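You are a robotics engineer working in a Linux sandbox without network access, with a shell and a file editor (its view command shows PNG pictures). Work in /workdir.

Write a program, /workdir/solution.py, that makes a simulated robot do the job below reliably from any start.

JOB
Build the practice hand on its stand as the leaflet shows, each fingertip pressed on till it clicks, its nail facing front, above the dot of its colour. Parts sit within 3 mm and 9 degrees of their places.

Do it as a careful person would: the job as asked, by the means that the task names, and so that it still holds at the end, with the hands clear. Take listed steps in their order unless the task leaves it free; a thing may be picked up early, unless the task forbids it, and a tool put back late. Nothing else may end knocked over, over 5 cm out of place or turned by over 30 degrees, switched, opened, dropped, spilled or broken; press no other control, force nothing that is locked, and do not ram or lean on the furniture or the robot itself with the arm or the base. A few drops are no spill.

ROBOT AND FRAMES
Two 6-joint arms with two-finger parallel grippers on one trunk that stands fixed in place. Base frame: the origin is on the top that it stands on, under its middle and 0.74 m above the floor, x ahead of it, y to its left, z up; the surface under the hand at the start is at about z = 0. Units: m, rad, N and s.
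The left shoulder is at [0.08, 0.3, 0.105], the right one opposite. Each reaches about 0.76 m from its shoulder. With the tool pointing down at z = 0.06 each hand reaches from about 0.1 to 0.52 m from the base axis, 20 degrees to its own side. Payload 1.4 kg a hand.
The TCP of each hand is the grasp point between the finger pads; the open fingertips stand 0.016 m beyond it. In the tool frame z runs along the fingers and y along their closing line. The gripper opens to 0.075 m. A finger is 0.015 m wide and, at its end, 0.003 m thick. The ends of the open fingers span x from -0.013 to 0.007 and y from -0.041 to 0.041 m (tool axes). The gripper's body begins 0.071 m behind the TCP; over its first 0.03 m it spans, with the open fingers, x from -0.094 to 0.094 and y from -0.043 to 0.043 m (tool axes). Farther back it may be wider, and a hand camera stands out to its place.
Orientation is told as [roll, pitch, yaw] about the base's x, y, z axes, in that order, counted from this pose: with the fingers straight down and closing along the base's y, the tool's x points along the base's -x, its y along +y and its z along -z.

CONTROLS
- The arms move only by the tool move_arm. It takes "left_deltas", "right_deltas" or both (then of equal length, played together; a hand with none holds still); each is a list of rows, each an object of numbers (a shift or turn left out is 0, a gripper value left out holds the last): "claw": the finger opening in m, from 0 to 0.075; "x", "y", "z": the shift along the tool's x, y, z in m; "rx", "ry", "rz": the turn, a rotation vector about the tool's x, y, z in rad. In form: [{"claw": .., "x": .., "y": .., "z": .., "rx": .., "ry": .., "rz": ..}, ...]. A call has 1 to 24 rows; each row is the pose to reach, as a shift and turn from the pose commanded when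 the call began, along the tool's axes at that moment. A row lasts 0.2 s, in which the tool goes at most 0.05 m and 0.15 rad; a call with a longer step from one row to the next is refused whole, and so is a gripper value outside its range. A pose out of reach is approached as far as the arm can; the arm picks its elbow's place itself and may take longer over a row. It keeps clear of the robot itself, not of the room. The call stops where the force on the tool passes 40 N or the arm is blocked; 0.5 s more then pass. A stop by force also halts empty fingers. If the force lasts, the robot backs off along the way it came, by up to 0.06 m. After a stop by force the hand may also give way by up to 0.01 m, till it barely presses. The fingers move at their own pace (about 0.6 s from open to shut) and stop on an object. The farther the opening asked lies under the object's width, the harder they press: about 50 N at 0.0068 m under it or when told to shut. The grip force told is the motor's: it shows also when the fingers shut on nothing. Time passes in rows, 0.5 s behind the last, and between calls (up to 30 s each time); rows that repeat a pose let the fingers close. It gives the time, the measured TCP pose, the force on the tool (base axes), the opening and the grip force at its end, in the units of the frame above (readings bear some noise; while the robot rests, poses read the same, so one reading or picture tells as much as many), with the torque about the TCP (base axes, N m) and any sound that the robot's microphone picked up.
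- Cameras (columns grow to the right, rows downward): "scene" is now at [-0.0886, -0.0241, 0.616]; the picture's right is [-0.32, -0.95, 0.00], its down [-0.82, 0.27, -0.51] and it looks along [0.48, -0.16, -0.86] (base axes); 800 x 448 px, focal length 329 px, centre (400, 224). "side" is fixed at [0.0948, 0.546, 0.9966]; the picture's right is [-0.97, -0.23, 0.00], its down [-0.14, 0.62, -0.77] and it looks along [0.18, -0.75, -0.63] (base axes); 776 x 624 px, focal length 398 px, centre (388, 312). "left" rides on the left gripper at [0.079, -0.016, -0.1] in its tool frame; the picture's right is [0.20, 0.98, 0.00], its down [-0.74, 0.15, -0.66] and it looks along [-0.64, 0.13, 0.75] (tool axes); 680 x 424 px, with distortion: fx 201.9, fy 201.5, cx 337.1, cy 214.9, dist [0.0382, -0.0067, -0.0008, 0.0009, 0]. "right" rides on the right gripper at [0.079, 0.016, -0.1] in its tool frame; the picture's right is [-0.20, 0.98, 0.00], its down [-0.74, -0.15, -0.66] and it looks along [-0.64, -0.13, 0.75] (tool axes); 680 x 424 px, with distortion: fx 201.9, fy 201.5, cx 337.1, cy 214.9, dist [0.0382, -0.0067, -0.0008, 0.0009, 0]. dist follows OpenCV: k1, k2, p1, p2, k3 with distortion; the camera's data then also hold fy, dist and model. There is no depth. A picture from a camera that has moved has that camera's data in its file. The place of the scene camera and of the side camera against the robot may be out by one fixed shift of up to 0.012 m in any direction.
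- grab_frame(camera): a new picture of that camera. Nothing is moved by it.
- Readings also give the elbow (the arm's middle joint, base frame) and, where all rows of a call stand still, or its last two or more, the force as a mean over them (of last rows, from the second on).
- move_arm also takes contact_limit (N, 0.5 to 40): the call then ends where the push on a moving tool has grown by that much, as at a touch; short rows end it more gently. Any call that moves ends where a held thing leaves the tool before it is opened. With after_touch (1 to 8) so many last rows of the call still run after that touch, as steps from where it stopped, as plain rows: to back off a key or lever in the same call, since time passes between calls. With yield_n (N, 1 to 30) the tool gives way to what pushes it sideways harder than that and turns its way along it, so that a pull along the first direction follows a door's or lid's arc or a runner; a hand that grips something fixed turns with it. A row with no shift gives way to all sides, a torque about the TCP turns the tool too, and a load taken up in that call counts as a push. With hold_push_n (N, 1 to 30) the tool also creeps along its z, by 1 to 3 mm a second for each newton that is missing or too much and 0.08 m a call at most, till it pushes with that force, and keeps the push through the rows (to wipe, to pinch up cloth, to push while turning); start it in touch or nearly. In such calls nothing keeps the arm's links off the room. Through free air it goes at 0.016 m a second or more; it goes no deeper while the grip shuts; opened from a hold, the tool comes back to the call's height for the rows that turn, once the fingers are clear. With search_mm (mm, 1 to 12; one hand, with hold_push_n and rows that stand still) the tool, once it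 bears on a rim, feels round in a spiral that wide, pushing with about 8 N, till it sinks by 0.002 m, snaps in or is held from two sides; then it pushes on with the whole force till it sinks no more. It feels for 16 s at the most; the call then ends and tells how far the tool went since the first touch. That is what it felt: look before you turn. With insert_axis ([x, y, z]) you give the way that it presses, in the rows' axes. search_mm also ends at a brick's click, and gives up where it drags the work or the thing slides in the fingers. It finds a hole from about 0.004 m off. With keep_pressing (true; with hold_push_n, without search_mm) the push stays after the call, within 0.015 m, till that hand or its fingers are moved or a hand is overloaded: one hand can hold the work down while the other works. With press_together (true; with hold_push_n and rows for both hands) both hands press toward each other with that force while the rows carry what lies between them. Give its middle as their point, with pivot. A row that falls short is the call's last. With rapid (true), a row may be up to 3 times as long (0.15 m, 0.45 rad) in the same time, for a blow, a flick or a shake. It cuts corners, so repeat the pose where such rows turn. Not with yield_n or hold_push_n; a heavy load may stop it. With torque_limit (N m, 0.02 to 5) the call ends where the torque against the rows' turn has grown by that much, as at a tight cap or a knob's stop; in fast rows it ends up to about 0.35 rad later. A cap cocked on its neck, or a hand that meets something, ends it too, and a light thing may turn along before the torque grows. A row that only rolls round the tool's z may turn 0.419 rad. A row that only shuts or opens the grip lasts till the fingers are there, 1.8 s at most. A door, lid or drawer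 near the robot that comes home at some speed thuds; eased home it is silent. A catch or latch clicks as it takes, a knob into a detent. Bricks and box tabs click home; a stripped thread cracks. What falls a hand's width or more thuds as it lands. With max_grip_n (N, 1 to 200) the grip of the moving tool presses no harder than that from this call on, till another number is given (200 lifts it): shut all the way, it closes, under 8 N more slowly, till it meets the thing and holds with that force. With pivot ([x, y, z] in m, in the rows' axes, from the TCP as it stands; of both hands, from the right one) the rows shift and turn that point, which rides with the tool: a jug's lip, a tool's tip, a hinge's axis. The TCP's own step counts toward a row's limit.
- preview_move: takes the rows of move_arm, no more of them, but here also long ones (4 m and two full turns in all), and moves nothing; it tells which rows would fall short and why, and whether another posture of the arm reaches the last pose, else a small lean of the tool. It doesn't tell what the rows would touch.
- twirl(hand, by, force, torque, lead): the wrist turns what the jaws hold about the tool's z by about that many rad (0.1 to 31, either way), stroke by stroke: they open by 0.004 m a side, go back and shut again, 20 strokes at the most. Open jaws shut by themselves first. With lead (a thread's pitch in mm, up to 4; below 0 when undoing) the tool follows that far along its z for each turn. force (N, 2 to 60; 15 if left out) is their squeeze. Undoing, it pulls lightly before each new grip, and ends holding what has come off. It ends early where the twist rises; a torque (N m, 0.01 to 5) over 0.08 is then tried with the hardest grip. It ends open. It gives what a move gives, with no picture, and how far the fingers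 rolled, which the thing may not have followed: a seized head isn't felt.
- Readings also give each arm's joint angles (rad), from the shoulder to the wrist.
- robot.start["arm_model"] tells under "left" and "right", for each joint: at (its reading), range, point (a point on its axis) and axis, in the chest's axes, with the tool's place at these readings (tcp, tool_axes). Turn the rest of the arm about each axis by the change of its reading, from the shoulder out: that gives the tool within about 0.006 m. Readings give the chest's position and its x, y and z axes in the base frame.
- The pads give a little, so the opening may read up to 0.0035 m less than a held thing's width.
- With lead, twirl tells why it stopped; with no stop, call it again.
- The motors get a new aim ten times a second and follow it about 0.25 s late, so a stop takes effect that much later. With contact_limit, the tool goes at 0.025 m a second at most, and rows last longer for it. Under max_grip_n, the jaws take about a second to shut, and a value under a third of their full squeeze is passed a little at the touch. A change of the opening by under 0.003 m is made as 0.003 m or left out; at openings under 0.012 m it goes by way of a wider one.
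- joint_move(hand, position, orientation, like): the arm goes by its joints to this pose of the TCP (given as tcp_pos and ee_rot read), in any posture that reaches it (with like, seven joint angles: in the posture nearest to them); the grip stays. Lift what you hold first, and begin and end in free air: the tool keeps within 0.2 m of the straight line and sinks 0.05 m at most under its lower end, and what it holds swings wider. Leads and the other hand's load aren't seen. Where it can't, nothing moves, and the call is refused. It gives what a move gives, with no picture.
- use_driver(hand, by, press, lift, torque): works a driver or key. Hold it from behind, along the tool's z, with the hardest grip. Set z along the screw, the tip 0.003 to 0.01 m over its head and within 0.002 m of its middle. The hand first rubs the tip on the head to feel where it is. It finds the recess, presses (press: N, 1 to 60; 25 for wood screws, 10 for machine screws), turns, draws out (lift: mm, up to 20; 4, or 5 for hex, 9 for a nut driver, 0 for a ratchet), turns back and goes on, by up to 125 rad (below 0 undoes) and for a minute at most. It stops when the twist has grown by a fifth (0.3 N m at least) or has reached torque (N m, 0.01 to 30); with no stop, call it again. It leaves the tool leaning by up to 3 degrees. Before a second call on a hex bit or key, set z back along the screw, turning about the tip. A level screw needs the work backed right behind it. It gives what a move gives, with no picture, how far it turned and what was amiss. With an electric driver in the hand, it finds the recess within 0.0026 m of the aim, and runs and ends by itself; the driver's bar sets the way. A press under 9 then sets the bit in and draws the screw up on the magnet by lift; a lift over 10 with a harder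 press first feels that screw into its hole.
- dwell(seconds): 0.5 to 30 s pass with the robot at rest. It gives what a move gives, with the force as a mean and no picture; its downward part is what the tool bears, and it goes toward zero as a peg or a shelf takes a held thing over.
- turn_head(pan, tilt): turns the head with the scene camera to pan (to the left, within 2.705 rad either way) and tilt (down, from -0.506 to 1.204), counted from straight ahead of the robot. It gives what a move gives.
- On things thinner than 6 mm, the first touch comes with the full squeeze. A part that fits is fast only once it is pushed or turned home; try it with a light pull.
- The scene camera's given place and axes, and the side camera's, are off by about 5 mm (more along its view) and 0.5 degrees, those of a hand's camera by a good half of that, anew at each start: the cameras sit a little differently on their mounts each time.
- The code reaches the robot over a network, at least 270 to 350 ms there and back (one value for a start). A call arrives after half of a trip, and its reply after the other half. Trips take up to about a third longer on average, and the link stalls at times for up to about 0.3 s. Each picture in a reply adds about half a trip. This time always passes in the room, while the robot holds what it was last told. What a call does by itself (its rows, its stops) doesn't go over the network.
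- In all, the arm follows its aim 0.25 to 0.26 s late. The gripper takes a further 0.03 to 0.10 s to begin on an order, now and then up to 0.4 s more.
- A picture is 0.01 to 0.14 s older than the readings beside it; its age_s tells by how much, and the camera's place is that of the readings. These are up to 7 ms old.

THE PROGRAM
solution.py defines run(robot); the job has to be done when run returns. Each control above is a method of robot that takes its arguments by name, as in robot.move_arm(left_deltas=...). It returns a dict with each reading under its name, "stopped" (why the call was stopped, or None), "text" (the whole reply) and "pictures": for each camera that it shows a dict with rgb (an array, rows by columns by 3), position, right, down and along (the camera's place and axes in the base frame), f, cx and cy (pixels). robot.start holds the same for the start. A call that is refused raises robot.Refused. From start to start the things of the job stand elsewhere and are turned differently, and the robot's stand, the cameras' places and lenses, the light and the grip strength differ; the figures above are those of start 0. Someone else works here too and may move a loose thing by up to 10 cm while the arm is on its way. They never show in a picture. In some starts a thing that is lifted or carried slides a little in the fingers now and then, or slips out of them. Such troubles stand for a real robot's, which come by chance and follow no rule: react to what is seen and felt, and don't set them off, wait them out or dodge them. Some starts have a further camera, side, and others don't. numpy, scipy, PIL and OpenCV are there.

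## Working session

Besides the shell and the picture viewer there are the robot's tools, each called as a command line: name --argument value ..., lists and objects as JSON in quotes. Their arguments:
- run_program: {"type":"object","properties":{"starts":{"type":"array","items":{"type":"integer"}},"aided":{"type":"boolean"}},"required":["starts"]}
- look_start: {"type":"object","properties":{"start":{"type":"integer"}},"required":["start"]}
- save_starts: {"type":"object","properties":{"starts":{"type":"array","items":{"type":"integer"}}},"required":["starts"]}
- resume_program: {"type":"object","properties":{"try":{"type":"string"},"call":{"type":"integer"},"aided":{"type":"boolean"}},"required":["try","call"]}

Start 0 reads:
clock: 0.0
left_tcp_pos: [0.3993, 0.2935, 0.1165]
left_ee_rot: [-0.018, -0.004, 0.007]
left_wrist_force: [-0.7, -0.1, 0.9]
left_torque: [-0.02, -0.01, 0.02]
left_finger_gap: 0.075
left_grasp_force: 0.1
left_joint angles: [0.009, 0.433, 0.0, 1.33, 1.375, 1.553, 0.016]
left_elbow: [0.1909, 0.299, 0.3449]
right_tcp_pos: [0.1872, -0.6288, 0.1164]
right_ee_rot: [0.007, 0.009, -0.019]
right_wrist_force: [-0.3, 0.1, 0.1]
right_torque: [0.0, 0.01, -0.04]
right_finger_gap: 0.075
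right_grasp_force: 0.1
right_joint angles: [-1.089, 0.396, 0.0, 1.384, 1.372, 1.574, -1.072]
right_elbow: [0.1159, -0.4081, 0.3491]
chest position: [-0.0001, 0.0001, 0.105]
chest axes: [[1.0, 0.0, 0.0], [0.0, 1.0, 0.0], [0.0, 0.0, 1.0]]
head pan, tilt: [-0.325, 1.035]
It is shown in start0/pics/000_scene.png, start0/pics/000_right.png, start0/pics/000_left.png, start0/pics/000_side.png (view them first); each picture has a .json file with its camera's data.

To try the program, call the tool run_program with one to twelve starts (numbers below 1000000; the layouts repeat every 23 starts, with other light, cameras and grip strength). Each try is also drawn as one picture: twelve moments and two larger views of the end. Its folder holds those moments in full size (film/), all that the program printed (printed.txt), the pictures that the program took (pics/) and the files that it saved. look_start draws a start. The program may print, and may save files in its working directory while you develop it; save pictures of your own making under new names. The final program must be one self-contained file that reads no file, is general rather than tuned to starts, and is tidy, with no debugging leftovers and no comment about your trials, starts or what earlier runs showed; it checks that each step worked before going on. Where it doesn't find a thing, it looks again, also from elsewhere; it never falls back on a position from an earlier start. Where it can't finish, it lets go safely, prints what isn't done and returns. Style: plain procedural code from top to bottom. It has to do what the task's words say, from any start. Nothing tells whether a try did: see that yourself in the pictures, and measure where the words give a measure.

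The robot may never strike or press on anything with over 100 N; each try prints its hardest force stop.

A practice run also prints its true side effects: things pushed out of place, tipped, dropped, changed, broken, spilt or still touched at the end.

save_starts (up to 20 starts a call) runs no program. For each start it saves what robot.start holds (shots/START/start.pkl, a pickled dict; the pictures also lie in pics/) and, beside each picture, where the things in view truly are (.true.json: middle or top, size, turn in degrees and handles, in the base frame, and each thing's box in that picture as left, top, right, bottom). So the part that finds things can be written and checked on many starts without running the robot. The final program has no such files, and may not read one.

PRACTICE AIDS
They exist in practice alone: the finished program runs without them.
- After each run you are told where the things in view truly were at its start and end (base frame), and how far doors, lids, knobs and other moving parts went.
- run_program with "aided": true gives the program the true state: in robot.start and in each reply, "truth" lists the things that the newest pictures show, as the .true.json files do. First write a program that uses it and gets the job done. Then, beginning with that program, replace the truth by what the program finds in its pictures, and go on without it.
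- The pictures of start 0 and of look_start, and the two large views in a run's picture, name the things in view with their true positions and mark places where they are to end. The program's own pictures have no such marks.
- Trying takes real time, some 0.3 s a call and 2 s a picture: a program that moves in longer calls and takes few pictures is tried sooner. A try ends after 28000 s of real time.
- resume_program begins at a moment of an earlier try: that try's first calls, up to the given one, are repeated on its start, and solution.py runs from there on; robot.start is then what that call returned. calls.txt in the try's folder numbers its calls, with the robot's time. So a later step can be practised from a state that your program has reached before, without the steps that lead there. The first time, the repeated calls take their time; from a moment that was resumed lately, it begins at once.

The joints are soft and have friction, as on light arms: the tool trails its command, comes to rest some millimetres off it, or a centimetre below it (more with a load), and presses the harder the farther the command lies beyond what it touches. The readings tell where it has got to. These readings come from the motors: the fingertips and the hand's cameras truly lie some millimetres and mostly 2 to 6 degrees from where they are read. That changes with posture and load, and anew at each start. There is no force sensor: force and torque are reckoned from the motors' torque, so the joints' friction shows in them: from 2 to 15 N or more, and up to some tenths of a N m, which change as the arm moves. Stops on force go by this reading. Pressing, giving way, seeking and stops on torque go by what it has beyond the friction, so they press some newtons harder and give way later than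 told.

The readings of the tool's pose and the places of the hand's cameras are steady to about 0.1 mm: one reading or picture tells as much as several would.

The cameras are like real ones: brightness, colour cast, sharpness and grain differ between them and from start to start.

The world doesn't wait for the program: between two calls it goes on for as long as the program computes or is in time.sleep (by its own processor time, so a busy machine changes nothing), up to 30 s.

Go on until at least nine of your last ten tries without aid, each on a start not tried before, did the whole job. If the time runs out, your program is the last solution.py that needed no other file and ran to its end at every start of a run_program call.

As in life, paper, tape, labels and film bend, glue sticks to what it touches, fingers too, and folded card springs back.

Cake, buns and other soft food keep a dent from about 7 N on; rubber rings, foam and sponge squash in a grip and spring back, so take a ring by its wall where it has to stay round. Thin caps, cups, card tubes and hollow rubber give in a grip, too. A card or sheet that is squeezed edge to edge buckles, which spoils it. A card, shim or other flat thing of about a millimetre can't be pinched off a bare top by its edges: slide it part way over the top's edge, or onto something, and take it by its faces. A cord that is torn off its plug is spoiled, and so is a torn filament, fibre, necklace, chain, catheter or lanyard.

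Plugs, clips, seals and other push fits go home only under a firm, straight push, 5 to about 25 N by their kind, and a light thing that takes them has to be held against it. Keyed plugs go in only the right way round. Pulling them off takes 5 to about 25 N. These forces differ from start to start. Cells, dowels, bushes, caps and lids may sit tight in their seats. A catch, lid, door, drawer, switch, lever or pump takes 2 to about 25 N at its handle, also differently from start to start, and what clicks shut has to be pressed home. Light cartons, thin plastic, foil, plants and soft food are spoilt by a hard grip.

```bash
cd /workdir; ls -laR . | head -50; for f in start0/pics/*.json; do echo $f; cat $f; echo; done; nproc; free -g
```

```text
.:
total 16
drwxr-xr-x  4 agent agent 4096 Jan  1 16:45 .
drwxr-xr-x 22 root  root  4096 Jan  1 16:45 ..
drwxr-xr-x  2 agent agent 4096 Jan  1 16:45 pics
drwxr-xr-x  3 agent agent 4096 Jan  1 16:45 start0

./pics:
total 8
drwxr-xr-x 2 agent agent 4096 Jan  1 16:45 .
drwxr-xr-x 4 agent agent 4096 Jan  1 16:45 ..

./start0:
total 12
drwxr-xr-x 3 agent agent 4096 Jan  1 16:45 .
drwxr-xr-x 4 agent agent 4096 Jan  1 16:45 ..
drwxr-xr-x 2 agent agent 4096 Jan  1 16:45 pics

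./start0/pics:
total 2080
drwxr-xr-x 2 agent agent   4096 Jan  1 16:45 .
drwxr-xr-x 3 agent agent   4096 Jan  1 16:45 ..
-rw-r--r-- 1 agent agent    277 Jan  1  1970 000_left.json
-rw-r--r-- 1 agent agent 334239 Jan  1  1970 000_left.png
-rw-r--r-- 1 agent agent    279 Jan  1  1970 000_right.json
-rw-r--r-- 1 agent agent 392165 Jan  1  1970 000_right.png
-rw-r--r-- 1 agent agent    199 Jan  1  1970 000_scene.json
-rw-r--r-- 1 agent agent 584852 Jan  1  1970 000_scene.png
-rw-r--r-- 1 agent agent    196 Jan  1  1970 000_side.json
-rw-r--r-- 1 agent agent 788926 Jan  1  1970 000_side.png
start0/pics/000_left.json
{"position": [0.3207, 0.2785, 0.217], "right": [-0.2091, 0.9777, -0.0168], "down": [0.7344, 0.1683, 0.6576], "along": [0.6457, 0.1251, -0.7532], "f": 201.9, "cx": 337.1, "cy": 214.9, "fy": 201.5, "dist": [0.0382, -0.0067, -0.0008, 0.0009, 0], "model": "radial", "age_s": 0.075}
start0/pics/000_right.json
{"position": [0.1108, -0.6129, 0.2179], "right": [0.2212, 0.9752, 0.0063], "down": [0.7401, -0.1722, 0.6501], "along": [0.6351, -0.1392, -0.7598], "f": 201.9, "cx": 337.1, "cy": 214.9, "fy": 201.5, "dist": [0.0382, -0.0067, -0.0008, 0.0009, 0], "model": "radial", "age_s": 0.086}
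start0/pics/000_scene.json
{"position": [-0.0886, -0.0241, 0.616], "right": [-0.319, -0.9477, 0.0], "down": [-0.8151, 0.2744, -0.5102], "along": [0.4835, -0.1628, -0.8601], "f": 329.1, "cx": 400.0, "cy": 224.0, "age_s": 0.067}
start0/pics/000_side.json
{"position": [0.0948, 0.546, 0.9966], "right": [-0.9739, -0.227, 0.0], "down": [-0.1438, 0.617, -0.7737], "along": [0.1757, -0.7535, -0.6335], "f": 397.5, "cx": 388.0, "cy": 312.0, "age_s": 0.083}
2
               total        used        free      shared  buff/cache   available
Mem:               3           0           3           0           0           3
Swap:              0           0           0
```

View /workdir/start0/pics/000_scene.png

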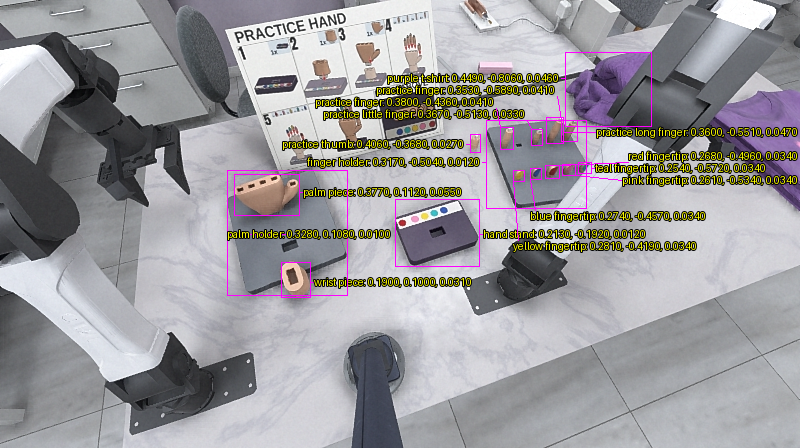

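View /workdir/start0/pics/000_right.png

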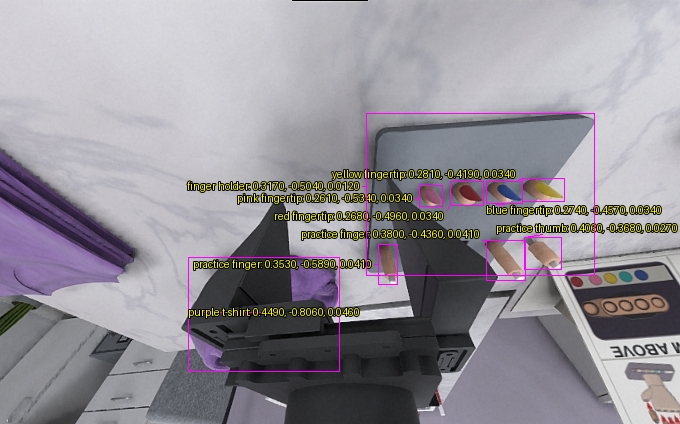

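View /workdir/start0/pics/000_left.png

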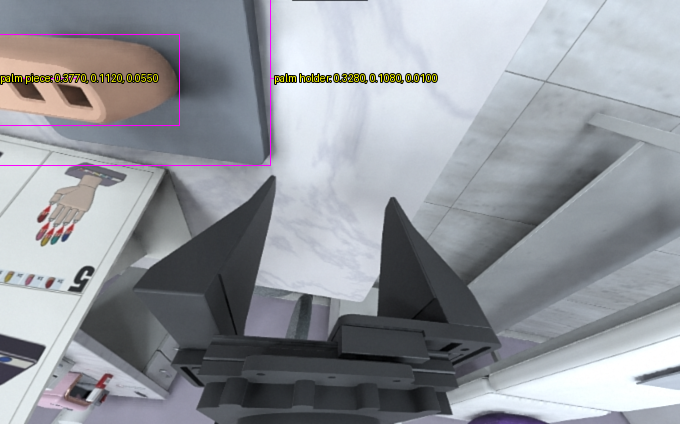

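View /workdir/start0/pics/000_side.png

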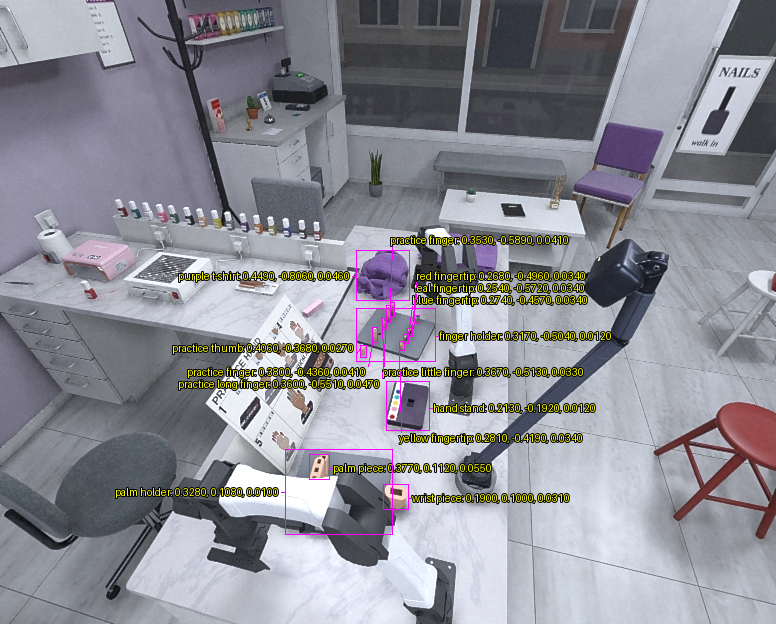

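save_starts --starts '[0,1,2,3,4,5,6,7,8,9,10,11]'

```text
shots/0: start.pkl, pics/000_scene.true.json, pics/000_right.true.json, pics/000_left.true.json, pics/000_side.true.json
shots/1: start.pkl, pics/000_scene.true.json, pics/000_right.true.json, pics/000_left.true.json, pics/000_side.true.json
shots/2: start.pkl, pics/000_scene.true.json, pics/000_right.true.json, pics/000_left.true.json, pics/000_side.true.json
shots/3: start.pkl, pics/000_scene.true.json, pics/000_right.true.json, pics/000_left.true.json, pics/000_side.true.json
shots/4: start.pkl, pics/000_scene.true.json, pics/000_right.true.json, pics/000_left.true.json, pics/000_side.true.json
shots/5: start.pkl, pics/000_scene.true.json, pics/000_right.true.json, pics/000_left.true.json, pics/000_side.true.json
shots/6: start.pkl, pics/000_scene.true.json, pics/000_right.true.json, pics/000_left.true.json, pics/000_side.true.json
shots/7: start.pkl, pics/000_scene.true.json, pics/000_right.true.json, pics/000_left.true.json, pics/000_side.true.json
shots/8: start.pkl, pics/000_scene.true.json, pics/000_right.true.json, pics/000_left.true.json, pics/000_side.true.json
shots/9: start.pkl, pics/000_scene.true.json, pics/000_right.true.json, pics/000_left.true.json, pics/000_side.true.json
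shots/10: start.pkl, pics/000_scene.true.json, pics/000_right.true.json, pics/000_left.true.json, pics/000_side.true.json
shots/11: start.pkl, pics/000_scene.true.json, pics/000_right.true.json, pics/000_left.true.json, pics/000_side.true.json
```

save_starts --starts '[12,13,14,15,16,17,18,19,20,21,22]'

```text
shots/12: start.pkl, pics/000_scene.true.json, pics/000_right.true.json, pics/000_left.true.json, pics/000_side.true.json
shots/13: start.pkl, pics/000_scene.true.json, pics/000_right.true.json, pics/000_left.true.json, pics/000_side.true.json
shots/14: start.pkl, pics/000_scene.true.json, pics/000_right.true.json, pics/000_left.true.json, pics/000_side.true.json
shots/15: start.pkl, pics/000_scene.true.json, pics/000_right.true.json, pics/000_left.true.json, pics/000_side.true.json
shots/16: start.pkl, pics/000_scene.true.json, pics/000_right.true.json, pics/000_left.true.json, pics/000_side.true.json
shots/17: start.pkl, pics/000_scene.true.json, pics/000_right.true.json, pics/000_left.true.json, pics/000_side.true.json
shots/18: start.pkl, pics/000_scene.true.json, pics/000_right.true.json, pics/000_left.true.json, pics/000_side.true.json
shots/19: start.pkl, pics/000_scene.true.json, pics/000_right.true.json, pics/000_left.true.json, pics/000_side.true.json
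shots/20: start.pkl, pics/000_scene.true.json, pics/000_right.true.json, pics/000_left.true.json, pics/000_side.true.json
shots/21: start.pkl, pics/000_scene.true.json, pics/000_right.true.json, pics/000_left.true.json, pics/000_side.true.json
shots/22: start.pkl, pics/000_scene.true.json, pics/000_right.true.json, pics/000_left.true.json, pics/000_side.true.json
```

```bash
cd /workdir; ls -R shots/0; cat shots/0/pics/000_scene.true.json; python3 -c "
import pickle
d=pickle.load(open('shots/0/start.pkl','rb'))
for k,v in d.items():
    if k=='pictures':
        for c,p in v.items():
            print(c,{a:(b.shape if hasattr(b,'shape') and a=='rgb' else b) for a,b in p.items()})
    else: print(k,repr(v))
"; python3 -c "
import cv2,scipy,numpy,sys;print(cv2.__version__,scipy.__version__,numpy.__version__,sys.version)"; pip list 2>/dev/null
```

```text
shots/0:
pics
start.pkl

shots/0/pics:
000_left.json
000_left.png
000_left.true.json
000_right.json
000_right.png
000_right.true.json
000_scene.json
000_scene.png
000_scene.true.json
000_side.json
000_side.png
000_side.true.json
{"time_s": 0.0, "things": [{"name": "hand stand", "centre": [0.213, -0.192, 0.012], "size": [0.15, 0.11, 0.024], "yaw": 91.0, "tilt": 0, "foot_top_z": [0.0, 0.024], "box": [395, 199, 479, 266]}, {"name": "practice little finger", "centre": [0.367, -0.513, 0.033], "size": [0.016, 0.015, 0.057], "yaw": -100.0, "tilt": 0, "foot_top_z": [0.004, 0.061], "box": [531, 129, 542, 145]}, {"name": "wrist piece", "centre": [0.19, 0.1, 0.031], "size": [0.06, 0.041, 0.058], "yaw": -175.0, "tilt": 8, "foot_top_z": [-0.002, 0.064], "box": [281, 262, 310, 297]}, {"name": "palm piece", "centre": [0.377, 0.112, 0.055], "size": [0.116, 0.034, 0.102], "yaw": -84.0, "tilt": 0, "foot_top_z": [0.004, 0.106], "box": [234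, 174, 299, 215]}, {"name": "practice finger", "centre": [0.38, -0.436, 0.041], "size": [0.018, 0.017, 0.073], "yaw": -100.0, "tilt": 0, "foot_top_z": [0.004, 0.077], "box": [500, 127, 513, 149]}, {"name": "practice long finger", "centre": [0.36, -0.551, 0.047], "size": [0.018, 0.017, 0.085], "yaw": -100.0, "tilt": 0, "foot_top_z": [0.004, 0.089], "box": [546, 117, 563, 143]}, {"name": "practice finger", "centre": [0.353, -0.589, 0.041], "size": [0.018, 0.017, 0.073], "yaw": -100.0, "tilt": 0, "foot_top_z": [0.004, 0.077], "box": [561, 120, 577, 141]}, {"name": "practice thumb", "centre": [0.406, -0.368, 0.027], "size": [0.021, 0.02, 0.053], "yaw": 156.0, "tilt": 0, "foot_top_z": [0.0, 0.053], "box": [470, 134, 480, 152]}, {"name": "blue fingertip", "centre": [0.274, -0.457, 0.034], "size": [0.015, 0.015, 0.036], "yaw": -100.0, "tilt": 0, "foot_top_z": [0.016, 0.053], "box": [530, 168, 541, 179]}, {"name": "teal fingertip", "centre": [0.254, -0.572, 0.034], "size": [0.016, 0.016, 0.036], "yaw": -100.0, "tilt": 0, "foot_top_z": [0.016, 0.053], "box": [578, 162, 591, 173]}, {"name": "yellow fingertip", "centre": [0.281, -0.419, 0.034], "size": [0.016, 0.016, 0.036], "yaw": -100.0, "tilt": 0, "foot_top_z": [0.016, 0.053], "box": [513, 170, 524, 181]}, {"name": "pink fingertip", "centre": [0.261, -0.534, 0.034], "size": [0.016, 0.016, 0.036], "yaw": -100.0, "tilt": 0, "foot_top_z": [0.016, 0.053], "box": [562, 164, 575, 175]}, {"name": "red fingertip", "centre": [0.268, -0.496, 0.034], "size": [0.019, 0.019, 0.036], "yaw": -100.0, "tilt": 0, "foot_top_z": [0.016, 0.053], "box": [545, 165, 559, 178]}, {"name": "finger holder", "centre": [0.317, -0.504, 0.012], "size": [0.2, 0.24, 0.023], "yaw": -100.0, "tilt": 0, "foot_top_z": [0.0, 0.023], "box": [486, 120, 586, 208]}, {"name":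 "palm holder", "centre": [0.328, 0.108, 0.01], "size": [0.2, 0.24, 0.02], "yaw": -84.0, "tilt": 0, "foot_top_z": [0.0, 0.02], "box": [227, 170, 347, 295]}, {"name": "purple t-shirt", "centre": [0.449, -0.806, 0.046], "corners": [[0.544, -0.908, 0.015], [0.529, -0.711, 0.005], [0.403, -0.689, 0.01], [0.361, -0.892, 0.068]], "top_z": 0.141, "own_corners": [[0.547, -0.849, 0.002], [0.515, -0.83, 0.002], [0.545, -0.767, 0.031], [0.544, -0.78, 0.004]], "lies_open": 0.12, "neck": [0.39, -0.785, 0.079], "box": [565, 52, 651, 126]}]}stopped None
text 'clock: 0.0\nleft_tcp_pos: [0.3993, 0.2935, 0.1165]\nleft_ee_rot: [-0.018, -0.004, 0.007]\nleft_wrist_force: [-0.7, -0.1, 0.9]\nleft_torque: [-0.02, -0.01, 0.02]\nleft_finger_gap: 0.075\nleft_grasp_force: 0.1\nleft_joint angles: [0.009, 0.433, 0.0, 1.33, 1.375, 1.553, 0.016]\nleft_elbow: [0.1909, 0.299, 0.3449]\nright_tcp_pos: [0.1872, -0.6288, 0.1164]\nright_ee_rot: [0.007, 0.009, -0.019]\nright_wrist_force: [-0.3, 0.1, 0.1]\nright_torque: [0.0, 0.01, -0.04]\nright_finger_gap: 0.075\nright_grasp_force: 0.1\nright_joint angles: [-1.089, 0.396, 0.0, 1.384, 1.372, 1.574, -1.072]\nright_elbow: [0.1159, -0.4081, 0.3491]\nchest position: [-0.0001, 0.0001, 0.105]\nchest axes: [[1.0, 0.0, 0.0], [0.0, 1.0, 0.0], [0.0, 0.0, 1.0]]\nhead pan, tilt: [-0.325, 1.035]'
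clock 0.0
left_tcp_pos [0.3993, 0.2935, 0.1165]
left_ee_rot [-0.018, -0.004, 0.007]
left_wrist_force [-0.7, -0.1, 0.9]
left_torque [-0.02, -0.01, 0.02]
left_finger_gap 0.075
left_grasp_force 0.1
left_joint angles [0.009, 0.433, 0.0, 1.33, 1.375, 1.553, 0.016]
left_elbow [0.1909, 0.299, 0.3449]
right_tcp_pos [0.1872, -0.6288, 0.1164]
right_ee_rot [0.007, 0.009, -0.019]
right_wrist_force [-0.3, 0.1, 0.1]
right_torque [0.0, 0.01, -0.04]
right_finger_gap 0.075
right_grasp_force 0.1
right_joint angles [-1.089, 0.396, 0.0, 1.384, 1.372, 1.574, -1.072]
right_elbow [0.1159, -0.4081, 0.3491]
chest position [-0.0001, 0.0001, 0.105]
chest axes [[1.0, 0.0, 0.0], [0.0, 1.0, 0.0], [0.0, 0.0, 1.0]]
head pan, tilt [-0.325, 1.035]
scene {'position': array([-0.0886, -0.0241,  0.616 ]), 'right': array([-0.319 , -0.9477,  0.    ]), 'down': array([-0.8151,  0.2744, -0.5102]), 'along': array([ 0.4835, -0.1628, -0.8601]), 'f': 329.1, 'cx': 400.0, 'cy': 224.0, 'age_s': 0.067, 'rgb': (448, 800, 3)}
right {'position': array([ 0.1108, -0.6129,  0.2179]), 'right': array([0.2212, 0.9752, 0.0063]), 'down': array([ 0.7401, -0.1722,  0.6501]), 'along': array([ 0.6351, -0.1392, -0.7598]), 'f': 201.9, 'cx': 337.1, 'cy': 214.9, 'fy': 201.5, 'dist': array([ 0.0382, -0.0067, -0.0008,  0.0009,  0.    ]), 'model': 'radial', 'age_s': 0.086, 'rgb': (424, 680, 3)}
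left {'position': array([0.3207, 0.2785, 0.217 ]), 'right': array([-0.2091,  0.9777, -0.0168]), 'down': array([0.7344, 0.1683, 0.6576]), 'along': array([ 0.6457,  0.1251, -0.7532]), 'f': 201.9, 'cx': 337.1, 'cy': 214.9, 'fy': 201.5, 'dist': array([ 0.0382, -0.0067, -0.0008,  0.0009,  0.    ]), 'model': 'radial', 'age_s': 0.075, 'rgb': (424, 680, 3)}
side {'position': array([0.0948, 0.546 , 0.9966]), 'right': array([-0.9739, -0.227 ,  0.    ]), 'down': array([-0.1438,  0.617 , -0.7737]), 'along': array([ 0.1757, -0.7535, -0.6335]), 'f': 397.5, 'cx': 388.0, 'cy': 312.0, 'age_s': 0.083, 'rgb': (624, 776, 3)}
arm_model {'left': {'at': [0.00925, 0.43214, 0.0, 1.33081, 1.37549, 1.55352, 0.01553], 'range': [[-2.58309, 3.01942], [-1.53589, 2.05949], [0.0, 0.0], [0.03491, 3.05433], [-1.53589, 1.53589], [0.03491, 3.10669], [-2.05949, 2.05949]], 'point': [[0.06, 0.3, -0.0409], [0.08, 0.2998, 0.0], [0.08, 0.2998, 0.0], [0.1906, 0.2988, 0.2398], [0.4425, 0.2964, 0.2519], [0.4822, 0.2961, 0.178], [0.4428, 0.2959, 0.1426]], 'axis': [[0.0, 0.0, -1.0], [0.0092, 1.0, 0.0], [0.0, 0.0, 0.0], [0.0092, 1.0, 0.0], [0.0092, 1.0, 0.0], [1.0, -0.0092, 0.0032], [-0.0031, 0.0173, 0.9998]], 'slides': [False, False, False, False, False, False, False], 'tcp': [0.3992, 0.2933, 0.0115], 'tool_axes': [[-1.0, -0.0063, -0.0029], [-0.0063, 0.9998, -0.0173], [0.0031, -0.0173, -0.9998]]}, 'right': {'at': [-1.08978, 0.39567, 0.0, 1.38457, 1.37131, 1.57499, -1.07111], 'range': [[-2.58309, 3.01942], [-1.53589, 2.05949], [0.0, 0.0], [0.03491, 3.05433], [-1.53589, 1.53589], [0.03491, 3.10669], [-2.05949, 2.05949]], 'point': [[0.06, -0.3, -0.0409], [0.0693, -0.3177, 0.0], [0.0693, -0.3177, 0.0], [0.1164, -0.4079, 0.2436], [0.233, -0.6314, 0.2513], [0.2509, -0.6658, 0.1769], [0.2324, -0.6305, 0.1421]], 'axis': [[0.0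, 0.0, 1.0], [0.8865, 0.4627, 0.0], [0.0, 0.0, 0.0], [0.8865, 0.4627, 0.0], [0.8865, 0.4627, 0.0], [-0.4627, 0.8865, 0.0101], [-0.0085, 0.007, -0.9999]], 'slides': [False, False, False, False, False, False, False], 'tcp': [0.1873, -0.6288, 0.0114], 'tool_axes': [[-0.9998, 0.0185, 0.0086], [0.0186, 0.9998, 0.0068], [-0.0085, 0.007, -0.9999]]}}
4.12.0 1.16.1 2.3.5 3.13.15 (main, Aug  5 2026, 12:25:43) [GCC 15.3.0]
```

```bash
cd /workdir; mkdir -p v; python3 -c "
import pickle,cv2,numpy as np
d=pickle.load(open('shots/0/start.pkl','rb'))
im=d['pictures']['scene']['rgb']
cv2.imwrite('v/a.png',cv2.resize(im[0:310,200:620,::-1],None,fx=4,fy=4,interpolation=cv2.INTER_CUBIC))
"
python3 - <<'E'
import json,glob
for s in range(23):
    T={}
    for f in sorted(glob.glob(f'/workdir/shots/{s}/pics/*.true.json')):
        for t in json.load(open(f))['things']:
            T[(t['name'],tuple(t['centre']))]=t
    print('==',s)
    for k,t in sorted(T.items()):
        print('   ',t['name'],t['centre'],t.get('size'),t.get('yaw'),t.get('tilt'),t.get('foot_top_z'))
    if s>5: break
E
```

```text
== 0
    blue fingertip [0.274, -0.457, 0.034] [0.015, 0.015, 0.036] -100.0 0 [0.016, 0.053]
    finger holder [0.317, -0.504, 0.012] [0.2, 0.24, 0.023] -100.0 0 [0.0, 0.023]
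    hand stand [0.213, -0.192, 0.012] [0.15, 0.11, 0.024] 91.0 0 [0.0, 0.024]
    palm holder [0.328, 0.108, 0.01] [0.2, 0.24, 0.02] -84.0 0 [0.0, 0.02]
    palm piece [0.377, 0.112, 0.055] [0.116, 0.034, 0.102] -84.0 0 [0.004, 0.106]
    pink fingertip [0.261, -0.534, 0.034] [0.016, 0.016, 0.036] -100.0 0 [0.016, 0.053]
    practice finger [0.353, -0.589, 0.041] [0.018, 0.017, 0.073] -100.0 0 [0.004, 0.077]
    practice finger [0.38, -0.436, 0.041] [0.018, 0.017, 0.073] -100.0 0 [0.004, 0.077]
    practice little finger [0.367, -0.513, 0.033] [0.016, 0.015, 0.057] -100.0 0 [0.004, 0.061]
    practice long finger [0.36, -0.551, 0.047] [0.018, 0.017, 0.085] -100.0 0 [0.004, 0.089]
    practice thumb [0.406, -0.368, 0.027] [0.021, 0.02, 0.053] 156.0 0 [0.0, 0.053]
    purple t-shirt [0.449, -0.806, 0.046] None None None None
    red fingertip [0.268, -0.496, 0.034] [0.019, 0.019, 0.036] -100.0 0 [0.016, 0.053]
    teal fingertip [0.254, -0.572, 0.034] [0.016, 0.016, 0.036] -100.0 0 [0.016, 0.053]
    wrist piece [0.19, 0.1, 0.031] [0.06, 0.041, 0.058] -175.0 8 [-0.002, 0.064]
    yellow fingertip [0.281, -0.419, 0.034] [0.016, 0.016, 0.036] -100.0 0 [0.016, 0.053]
== 1
    blue fingertip [0.218, -0.184, 0.034] [0.015, 0.015, 0.036] -87.0 0 [0.016, 0.053]
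    finger holder [0.271, -0.22, 0.012] [0.2, 0.24, 0.023] -87.0 0 [0.0, 0.023]
    hand stand [0.139, 0.06, 0.012] [0.15, 0.11, 0.024] 4.0 0 [0.0, 0.024]
    palm holder [0.283, 0.289, 0.01] [0.2, 0.24, 0.02] -96.0 0 [0.0, 0.02]
    palm piece [0.333, 0.283, 0.055] [0.116, 0.034, 0.102] -96.0 0 [0.004, 0.106]
    pink fingertip [0.223, -0.262, 0.034] [0.016, 0.016, 0.036] -87.0 0 [0.016, 0.053]
    practice finger [0.316, -0.139, 0.041] [0.018, 0.017, 0.073] -87.0 0 [0.004, 0.077]
    practice finger [0.326, -0.295, 0.041] [0.018, 0.017, 0.073] -87.0 0 [0.004, 0.077]
    practice hand leaflet [0.525, 0.14, 0.133] [0.42, 0.193, 0.265] -90.0 0 [0.0, 0.265]
    practice little finger [0.321, -0.217, 0.033] [0.016, 0.015, 0.057] -87.0 0 [0.004, 0.061]
    practice long finger [0.323, -0.256, 0.047] [0.018, 0.017, 0.085] -87.0 0 [0.004, 0.089]
    practice thumb [0.201, -0.404, 0.01] [0.021, 0.02, 0.053] 16.0 89 [0.0, 0.021]
    red fingertip [0.221, -0.223, 0.034] [0.019, 0.019, 0.036] -87.0 0 [0.016, 0.053]
    teal fingertip [0.225, -0.301, 0.034] [0.016, 0.016, 0.036] -87.0 0 [0.016, 0.053]
    wrist piece [0.228, 0.294, 0.033] [0.06, 0.041, 0.058] -96.0 0 [0.004, 0.062]
    yellow fingertip [0.216, -0.145, 0.034] [0.016, 0.016, 0.036] -87.0 0 [0.016, 0.053]
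== 2
    blue fingertip [0.219, -0.084, 0.034] [0.015, 0.015, 0.036] 135.0 0 [0.016, 0.053]
    finger holder [0.156, -0.092, 0.012] [0.2, 0.24, 0.023] 135.0 0 [0.0, 0.023]
    hand stand [0.395, -0.277, 0.012] [0.15, 0.11, 0.024] 116.0 0 [0.0, 0.024]
    palm holder [0.648, -0.47, 0.01] [0.2, 0.24, 0.02] 138.0 0 [0.0, 0.02]
    palm piece [0.614, -0.507, 0.055] [0.116, 0.034, 0.102] 138.0 0 [0.004, 0.106]
    pink fingertip [0.164, -0.029, 0.034] [0.016, 0.016, 0.036] 135.0 0 [0.016, 0.053]
    practice finger [0.065, -0.072, 0.041] [0.018, 0.017, 0.073] 135.0 0 [0.004, 0.077]
    practice finger [0.175, -0.182, 0.041] [0.018, 0.017, 0.073] 135.0 0 [0.004, 0.077]
    practice hand leaflet [0.283, -0.591, 0.133] [0.42, 0.193, 0.265] 143.0 0 [0.0, 0.265]
    practice little finger [0.12, -0.127, 0.033] [0.016, 0.015, 0.057] 135.0 0 [0.004, 0.061]
    practice long finger [0.093, -0.1, 0.047] [0.018, 0.017, 0.085] 135.0 0 [0.004, 0.089]
    practice thumb [0.018, -0.141, 0.027] [0.021, 0.02, 0.053] 97.0 0 [0.0, 0.053]
    red fingertip [0.191, -0.056, 0.034] [0.019, 0.019, 0.036] 135.0 0 [0.016, 0.053]
    teal fingertip [0.136, -0.001, 0.034] [0.016, 0.016, 0.036] 135.0 0 [0.016, 0.053]
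    wrist piece [0.685, -0.43, 0.033] [0.06, 0.041, 0.058] 138.0 0 [0.004, 0.062]
    yellow fingertip [0.246, -0.111, 0.034] [0.016, 0.016, 0.036] 135.0 0 [0.016, 0.053]
== 3
    blue fingertip [0.264, -0.463, 0.034] [0.015, 0.015, 0.036] -86.0 0 [0.016, 0.053]
    finger holder [0.317, -0.499, 0.012] [0.2, 0.24, 0.023] -86.0 0 [0.0, 0.023]
    hand stand [0.273, -0.211, 0.012] [0.15, 0.11, 0.024] 57.0 0 [0.0, 0.024]
    palm holder [0.326, 0.111, 0.01] [0.2, 0.24, 0.02] -98.0 0 [0.0, 0.02]
    palm piece [0.375, 0.104, 0.055] [0.116, 0.034, 0.102] -98.0 0 [0.004, 0.106]
    pink fingertip [0.269, -0.541, 0.034] [0.016, 0.016, 0.036] -86.0 0 [0.016, 0.053]
    practice finger [0.362, -0.418, 0.041] [0.018, 0.017, 0.073] -86.0 0 [0.004, 0.077]
    practice finger [0.372, -0.573, 0.041] [0.018, 0.017, 0.073] -86.0 0 [0.004, 0.077]
    practice little finger [0.367, -0.495, 0.033] [0.016, 0.015, 0.057] -86.0 0 [0.004, 0.061]
    practice long finger [0.369, -0.534, 0.047] [0.018, 0.017, 0.085] -86.0 0 [0.004, 0.089]
    practice thumb [0.124, -0.58, 0.01] [0.021, 0.02, 0.053] 98.0 89 [-0.005, 0.025]
    purple t-shirt [0.449, -0.806, 0.046] None None None None
    red fingertip [0.266, -0.502, 0.034] [0.019, 0.019, 0.036] -86.0 0 [0.016, 0.053]
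    teal fingertip [0.282, -0.595, 0.024] [0.016, 0.016, 0.036] -47.0 92 [0.015, 0.032]
    wrist piece [0.271, 0.119, 0.033] [0.06, 0.041, 0.058] -98.0 0 [0.004, 0.062]
    yellow fingertip [0.28, -0.403, 0.024] [0.016, 0.016, 0.036] -178.0 92 [0.015, 0.032]
== 4
    blue fingertip [0.255, -0.436, 0.034] [0.015, 0.015, 0.036] -90.0 0 [0.016, 0.053]
    finger holder [0.305, -0.475, 0.012] [0.2, 0.24, 0.023] -90.0 0 [0.0, 0.023]
    hand stand [0.28, -0.225, 0.012] [0.15, 0.11, 0.024] -18.0 0 [0.0, 0.024]
    palm holder [0.326, 0.139, 0.01] [0.2, 0.24, 0.02] -83.0 0 [0.0, 0.02]
    palm piece [0.376, 0.144, 0.055] [0.116, 0.034, 0.102] -84.0 0 [0.004, 0.106]
    pink fingertip [0.255, -0.514, 0.034] [0.016, 0.016, 0.036] -90.0 0 [0.016, 0.053]
    practice finger [0.355, -0.553, 0.041] [0.018, 0.017, 0.073] -90.0 0 [0.004, 0.077]
    practice finger [0.355, -0.397, 0.041] [0.018, 0.017, 0.073] -90.0 0 [0.004, 0.077]
    practice little finger [0.355, -0.475, 0.033] [0.016, 0.015, 0.057] -90.0 0 [0.004, 0.061]
    practice long finger [0.355, -0.514, 0.047] [0.018, 0.017, 0.085] -90.0 0 [0.004, 0.089]
    practice thumb [0.211, -0.589, 0.027] [0.021, 0.02, 0.053] -92.0 0 [0.0, 0.053]
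    purple t-shirt [0.449, -0.806, 0.046] None None None None
    red fingertip [0.255, -0.475, 0.034] [0.019, 0.019, 0.036] -90.0 0 [0.016, 0.053]
    teal fingertip [0.255, -0.553, 0.034] [0.016, 0.016, 0.036] -90.0 0 [0.016, 0.053]
    wrist piece [0.131, 0.127, 0.019] [0.06, 0.041, 0.058] -83.0 95 [-0.003, 0.042]
    yellow fingertip [0.236, -0.391, 0.024] [0.016, 0.016, 0.036] 21.0 91 [0.015, 0.032]
== 5
    blue fingertip [0.255, -0.436, 0.034] [0.015, 0.015, 0.036] -90.0 0 [0.016, 0.053]
    finger holder [0.305, -0.475, 0.012] [0.2, 0.24, 0.023] -90.0 0 [0.0, 0.023]
    hand stand [0.223, -0.202, 0.012] [0.15, 0.11, 0.024] 109.0 0 [0.0, 0.024]
    palm holder [0.238, 0.122, 0.01] [0.2, 0.24, 0.02] -103.0 0 [0.0, 0.02]
    palm piece [0.286, 0.11, 0.055] [0.116, 0.034, 0.102] -103.0 0 [0.004, 0.106]
    pink fingertip [0.236, -0.524, 0.024] [0.016, 0.016, 0.036] -2.0 91 [0.015, 0.032]
    practice finger [0.355, -0.553, 0.041] [0.018, 0.017, 0.073] -90.0 0 [0.004, 0.077]
    practice finger [0.355, -0.397, 0.041] [0.018, 0.017, 0.073] -90.0 0 [0.004, 0.077]
    practice little finger [0.355, -0.475, 0.033] [0.016, 0.015, 0.057] -90.0 0 [0.004, 0.061]
    practice long finger [0.355, -0.514, 0.047] [0.018, 0.017, 0.085] -90.0 0 [0.004, 0.089]
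    practice thumb [0.323, -0.308, 0.01] [0.021, 0.02, 0.053] 175.0 89 [-0.005, 0.025]
    purple t-shirt [0.449, -0.806, 0.046] None None None None
    red fingertip [0.255, -0.475, 0.034] [0.019, 0.019, 0.036] -90.0 0 [0.016, 0.053]
    teal fingertip [0.255, -0.553, 0.034] [0.016, 0.016, 0.036] -90.0 0 [0.016, 0.053]
    wrist piece [0.184, 0.135, 0.033] [0.06, 0.041, 0.058] -103.0 0 [0.004, 0.062]
    yellow fingertip [0.239, -0.399, 0.024] [0.016, 0.016, 0.036] 154.0 92 [0.015, 0.032]
== 6
    blue fingertip [0.255, -0.436, 0.034] [0.015, 0.015, 0.036] -90.0 0 [0.016, 0.053]
    finger holder [0.305, -0.475, 0.012] [0.2, 0.24, 0.023] -90.0 0 [0.0, 0.023]
    hand stand [0.247, -0.209, 0.012] [0.15, 0.11, 0.024] 75.0 0 [0.0, 0.024]
    palm holder [0.26, 0.097, 0.01] [0.2, 0.24, 0.02] -93.0 0 [0.0, 0.02]
    palm piece [0.31, 0.093, 0.055] [0.116, 0.034, 0.102] -93.0 0 [0.004, 0.106]
    pink fingertip [0.236, -0.507, 0.024] [0.016, 0.016, 0.036] -153.0 92 [0.015, 0.032]
    practice finger [0.355, -0.553, 0.041] [0.018, 0.017, 0.073] -90.0 0 [0.004, 0.077]
    practice finger [0.355, -0.397, 0.041] [0.018, 0.017, 0.073] -90.0 0 [0.004, 0.077]
    practice little finger [0.355, -0.475, 0.033] [0.016, 0.015, 0.057] -90.0 0 [0.004, 0.061]
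    practice long finger [0.355, -0.514, 0.047] [0.018, 0.017, 0.085] -90.0 0 [0.004, 0.089]
    practice thumb [0.442, -0.527, 0.027] [0.021, 0.02, 0.053] 161.0 0 [0.0, 0.053]
    purple t-shirt [0.449, -0.806, 0.046] None None None None
    red fingertip [0.255, -0.475, 0.034] [0.019, 0.019, 0.036] -90.0 0 [0.016, 0.053]
    teal fingertip [0.255, -0.553, 0.034] [0.016, 0.016, 0.036] -90.0 0 [0.016, 0.053]
    wrist piece [0.205, 0.099, 0.033] [0.06, 0.041, 0.058] -93.0 0 [0.004, 0.062]
    yellow fingertip [0.255, -0.397, 0.034] [0.016, 0.016, 0.036] -90.0 0 [0.016, 0.053]
```

View /workdir/v/a.png

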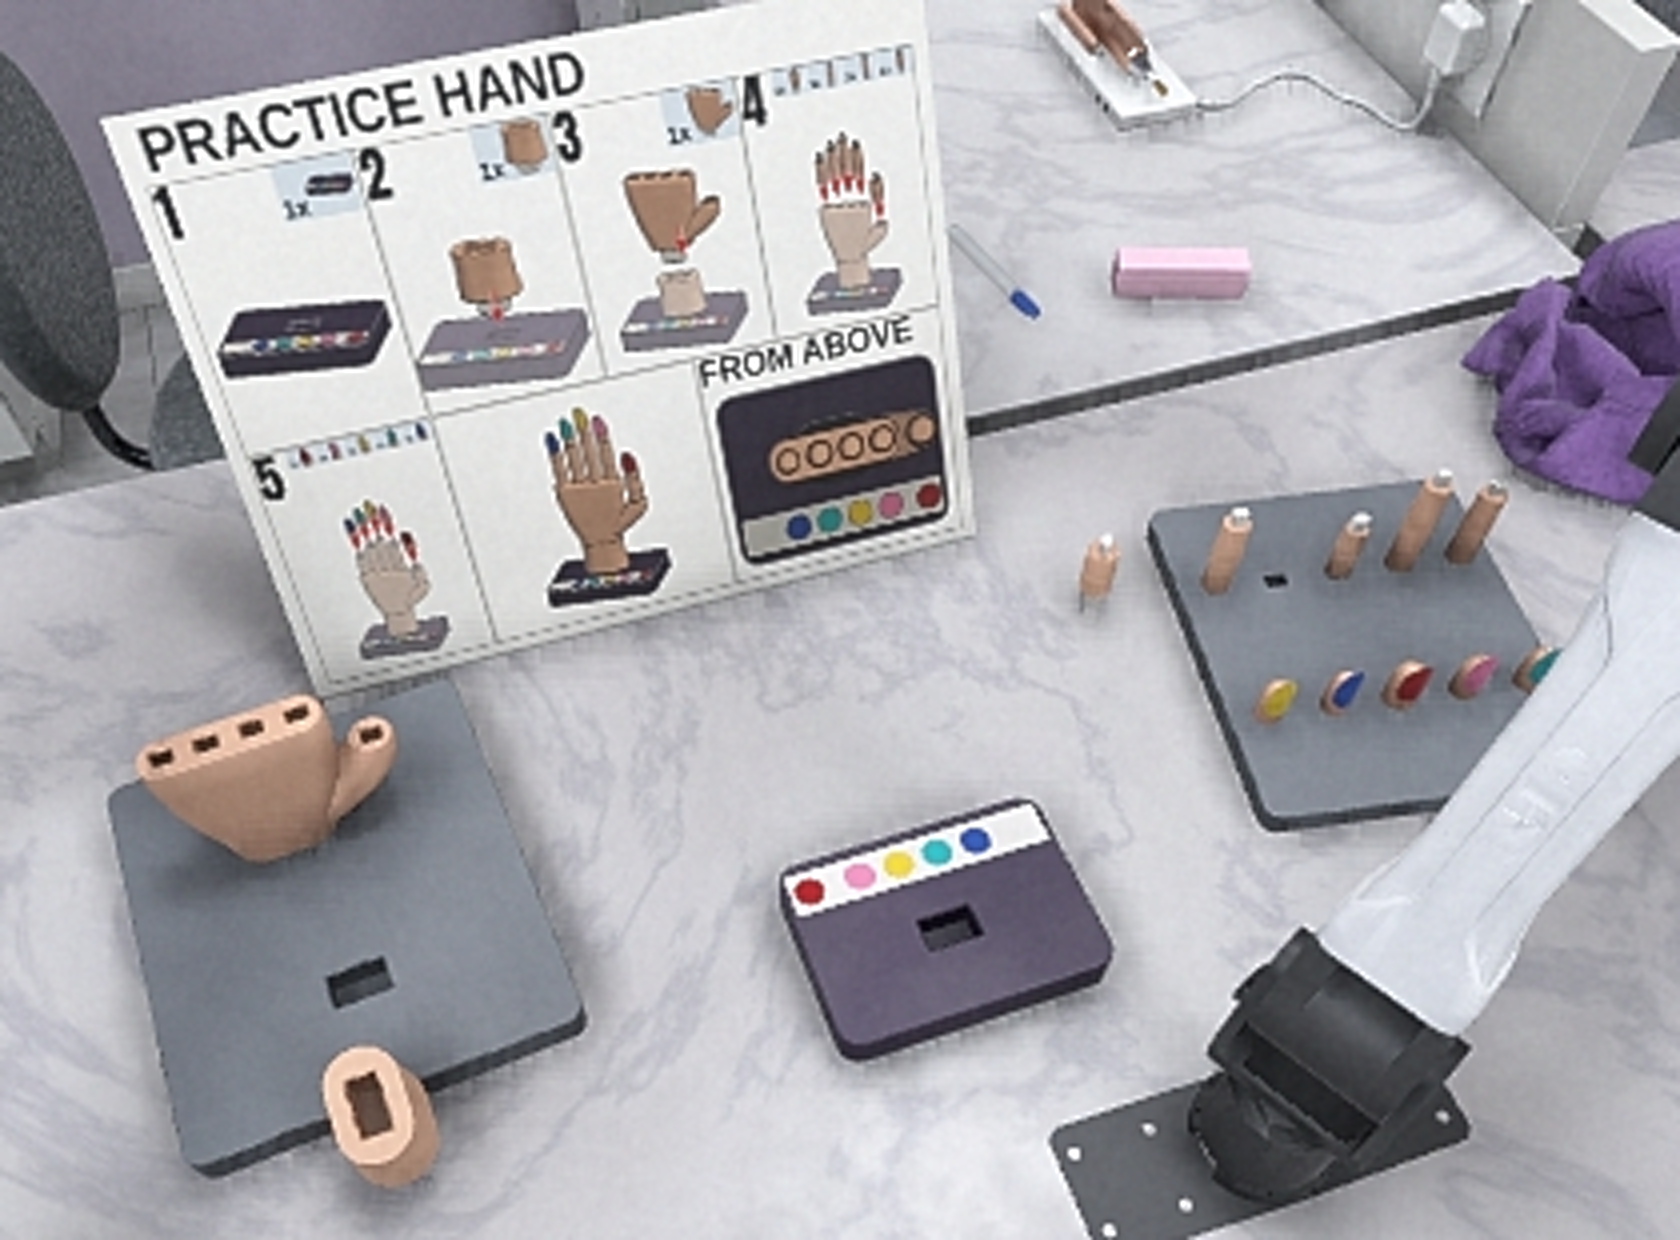

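```bash
cd /workdir; python3 - <<'E'
import json,glob,pickle,numpy as np,cv2
ims=[]
for s in range(23):
    T={}
    for f in sorted(glob.glob(f'/workdir/shots/{s}/pics/*.true.json')):
        for t in json.load(open(f))['things']:
            T[(t['name'],tuple(t['centre']))]=t
    d=pickle.load(open(f'shots/{s}/start.pkl','rb'))
    print('==',s,list(d['pictures']),'L',d['left_tcp_pos'],'R',d['right_tcp_pos'],d['head pan, tilt'],d['pictures']['scene']['position'],d['pictures']['scene']['f'], d['pictures']['scene']['rgb'].shape)
    fh=[t for t in T.values() if t['name']=='finger holder']
    for k,t in sorted(T.items()):
        n=t['name']
        if n in('hand stand','finger holder','palm holder','practice hand leaflet'): 
            print('   ',n,t['centre'][:2],t.get('yaw'),end=';')
    print()
    for k,t in sorted(T.items()):
        n=t['name']
        if n in('hand stand','finger holder','palm holder','practice hand leaflet','purple t-shirt'): continue
        ft=t.get('foot_top_z')
        if t.get('tilt')==0 and ft[0] in (0.004,0.016): continue
        print('      *',t['name'],t['centre'],t.get('yaw'),t.get('tilt'),t.get('foot_top_z'))
    print('      n',len(T))
    im=d['pictures']['scene']['rgb'][:,:,::-1].copy()
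    cv2.putText(im,str(s),(5,30),0,1,(0,0,255),2)
    ims.append(cv2.resize(im,(800,448)))
ims.append(ims[0]*0)
for k in range(4):
    a=ims[k*6:k*6+6]
    cv2.imwrite(f'v/m{k}.png',np.vstack([np.hstack(a[i*2:i*2+2]) for i in range(3)]))
E
```

```text
== 0 ['scene', 'right', 'left', 'side'] L [0.3993, 0.2935, 0.1165] R [0.1872, -0.6288, 0.1164] [-0.325, 1.035] [-0.0886 -0.0241  0.616 ] 329.1 (448, 800, 3)
    finger holder [0.317, -0.504] -100.0;    hand stand [0.213, -0.192] 91.0;    palm holder [0.328, 0.108] -84.0;
      * practice thumb [0.406, -0.368, 0.027] 156.0 0 [0.0, 0.053]
      * wrist piece [0.19, 0.1, 0.031] -175.0 8 [-0.002, 0.064]
      n 16Traceback (most recent call last):
  File "<stdin>", line 9, in <module>
KeyError: 'head pan, tilt'
```

View /workdir/v/m0.png

```text
The path /workdir/v/m0.png does not exist. Please provide a valid path.
```

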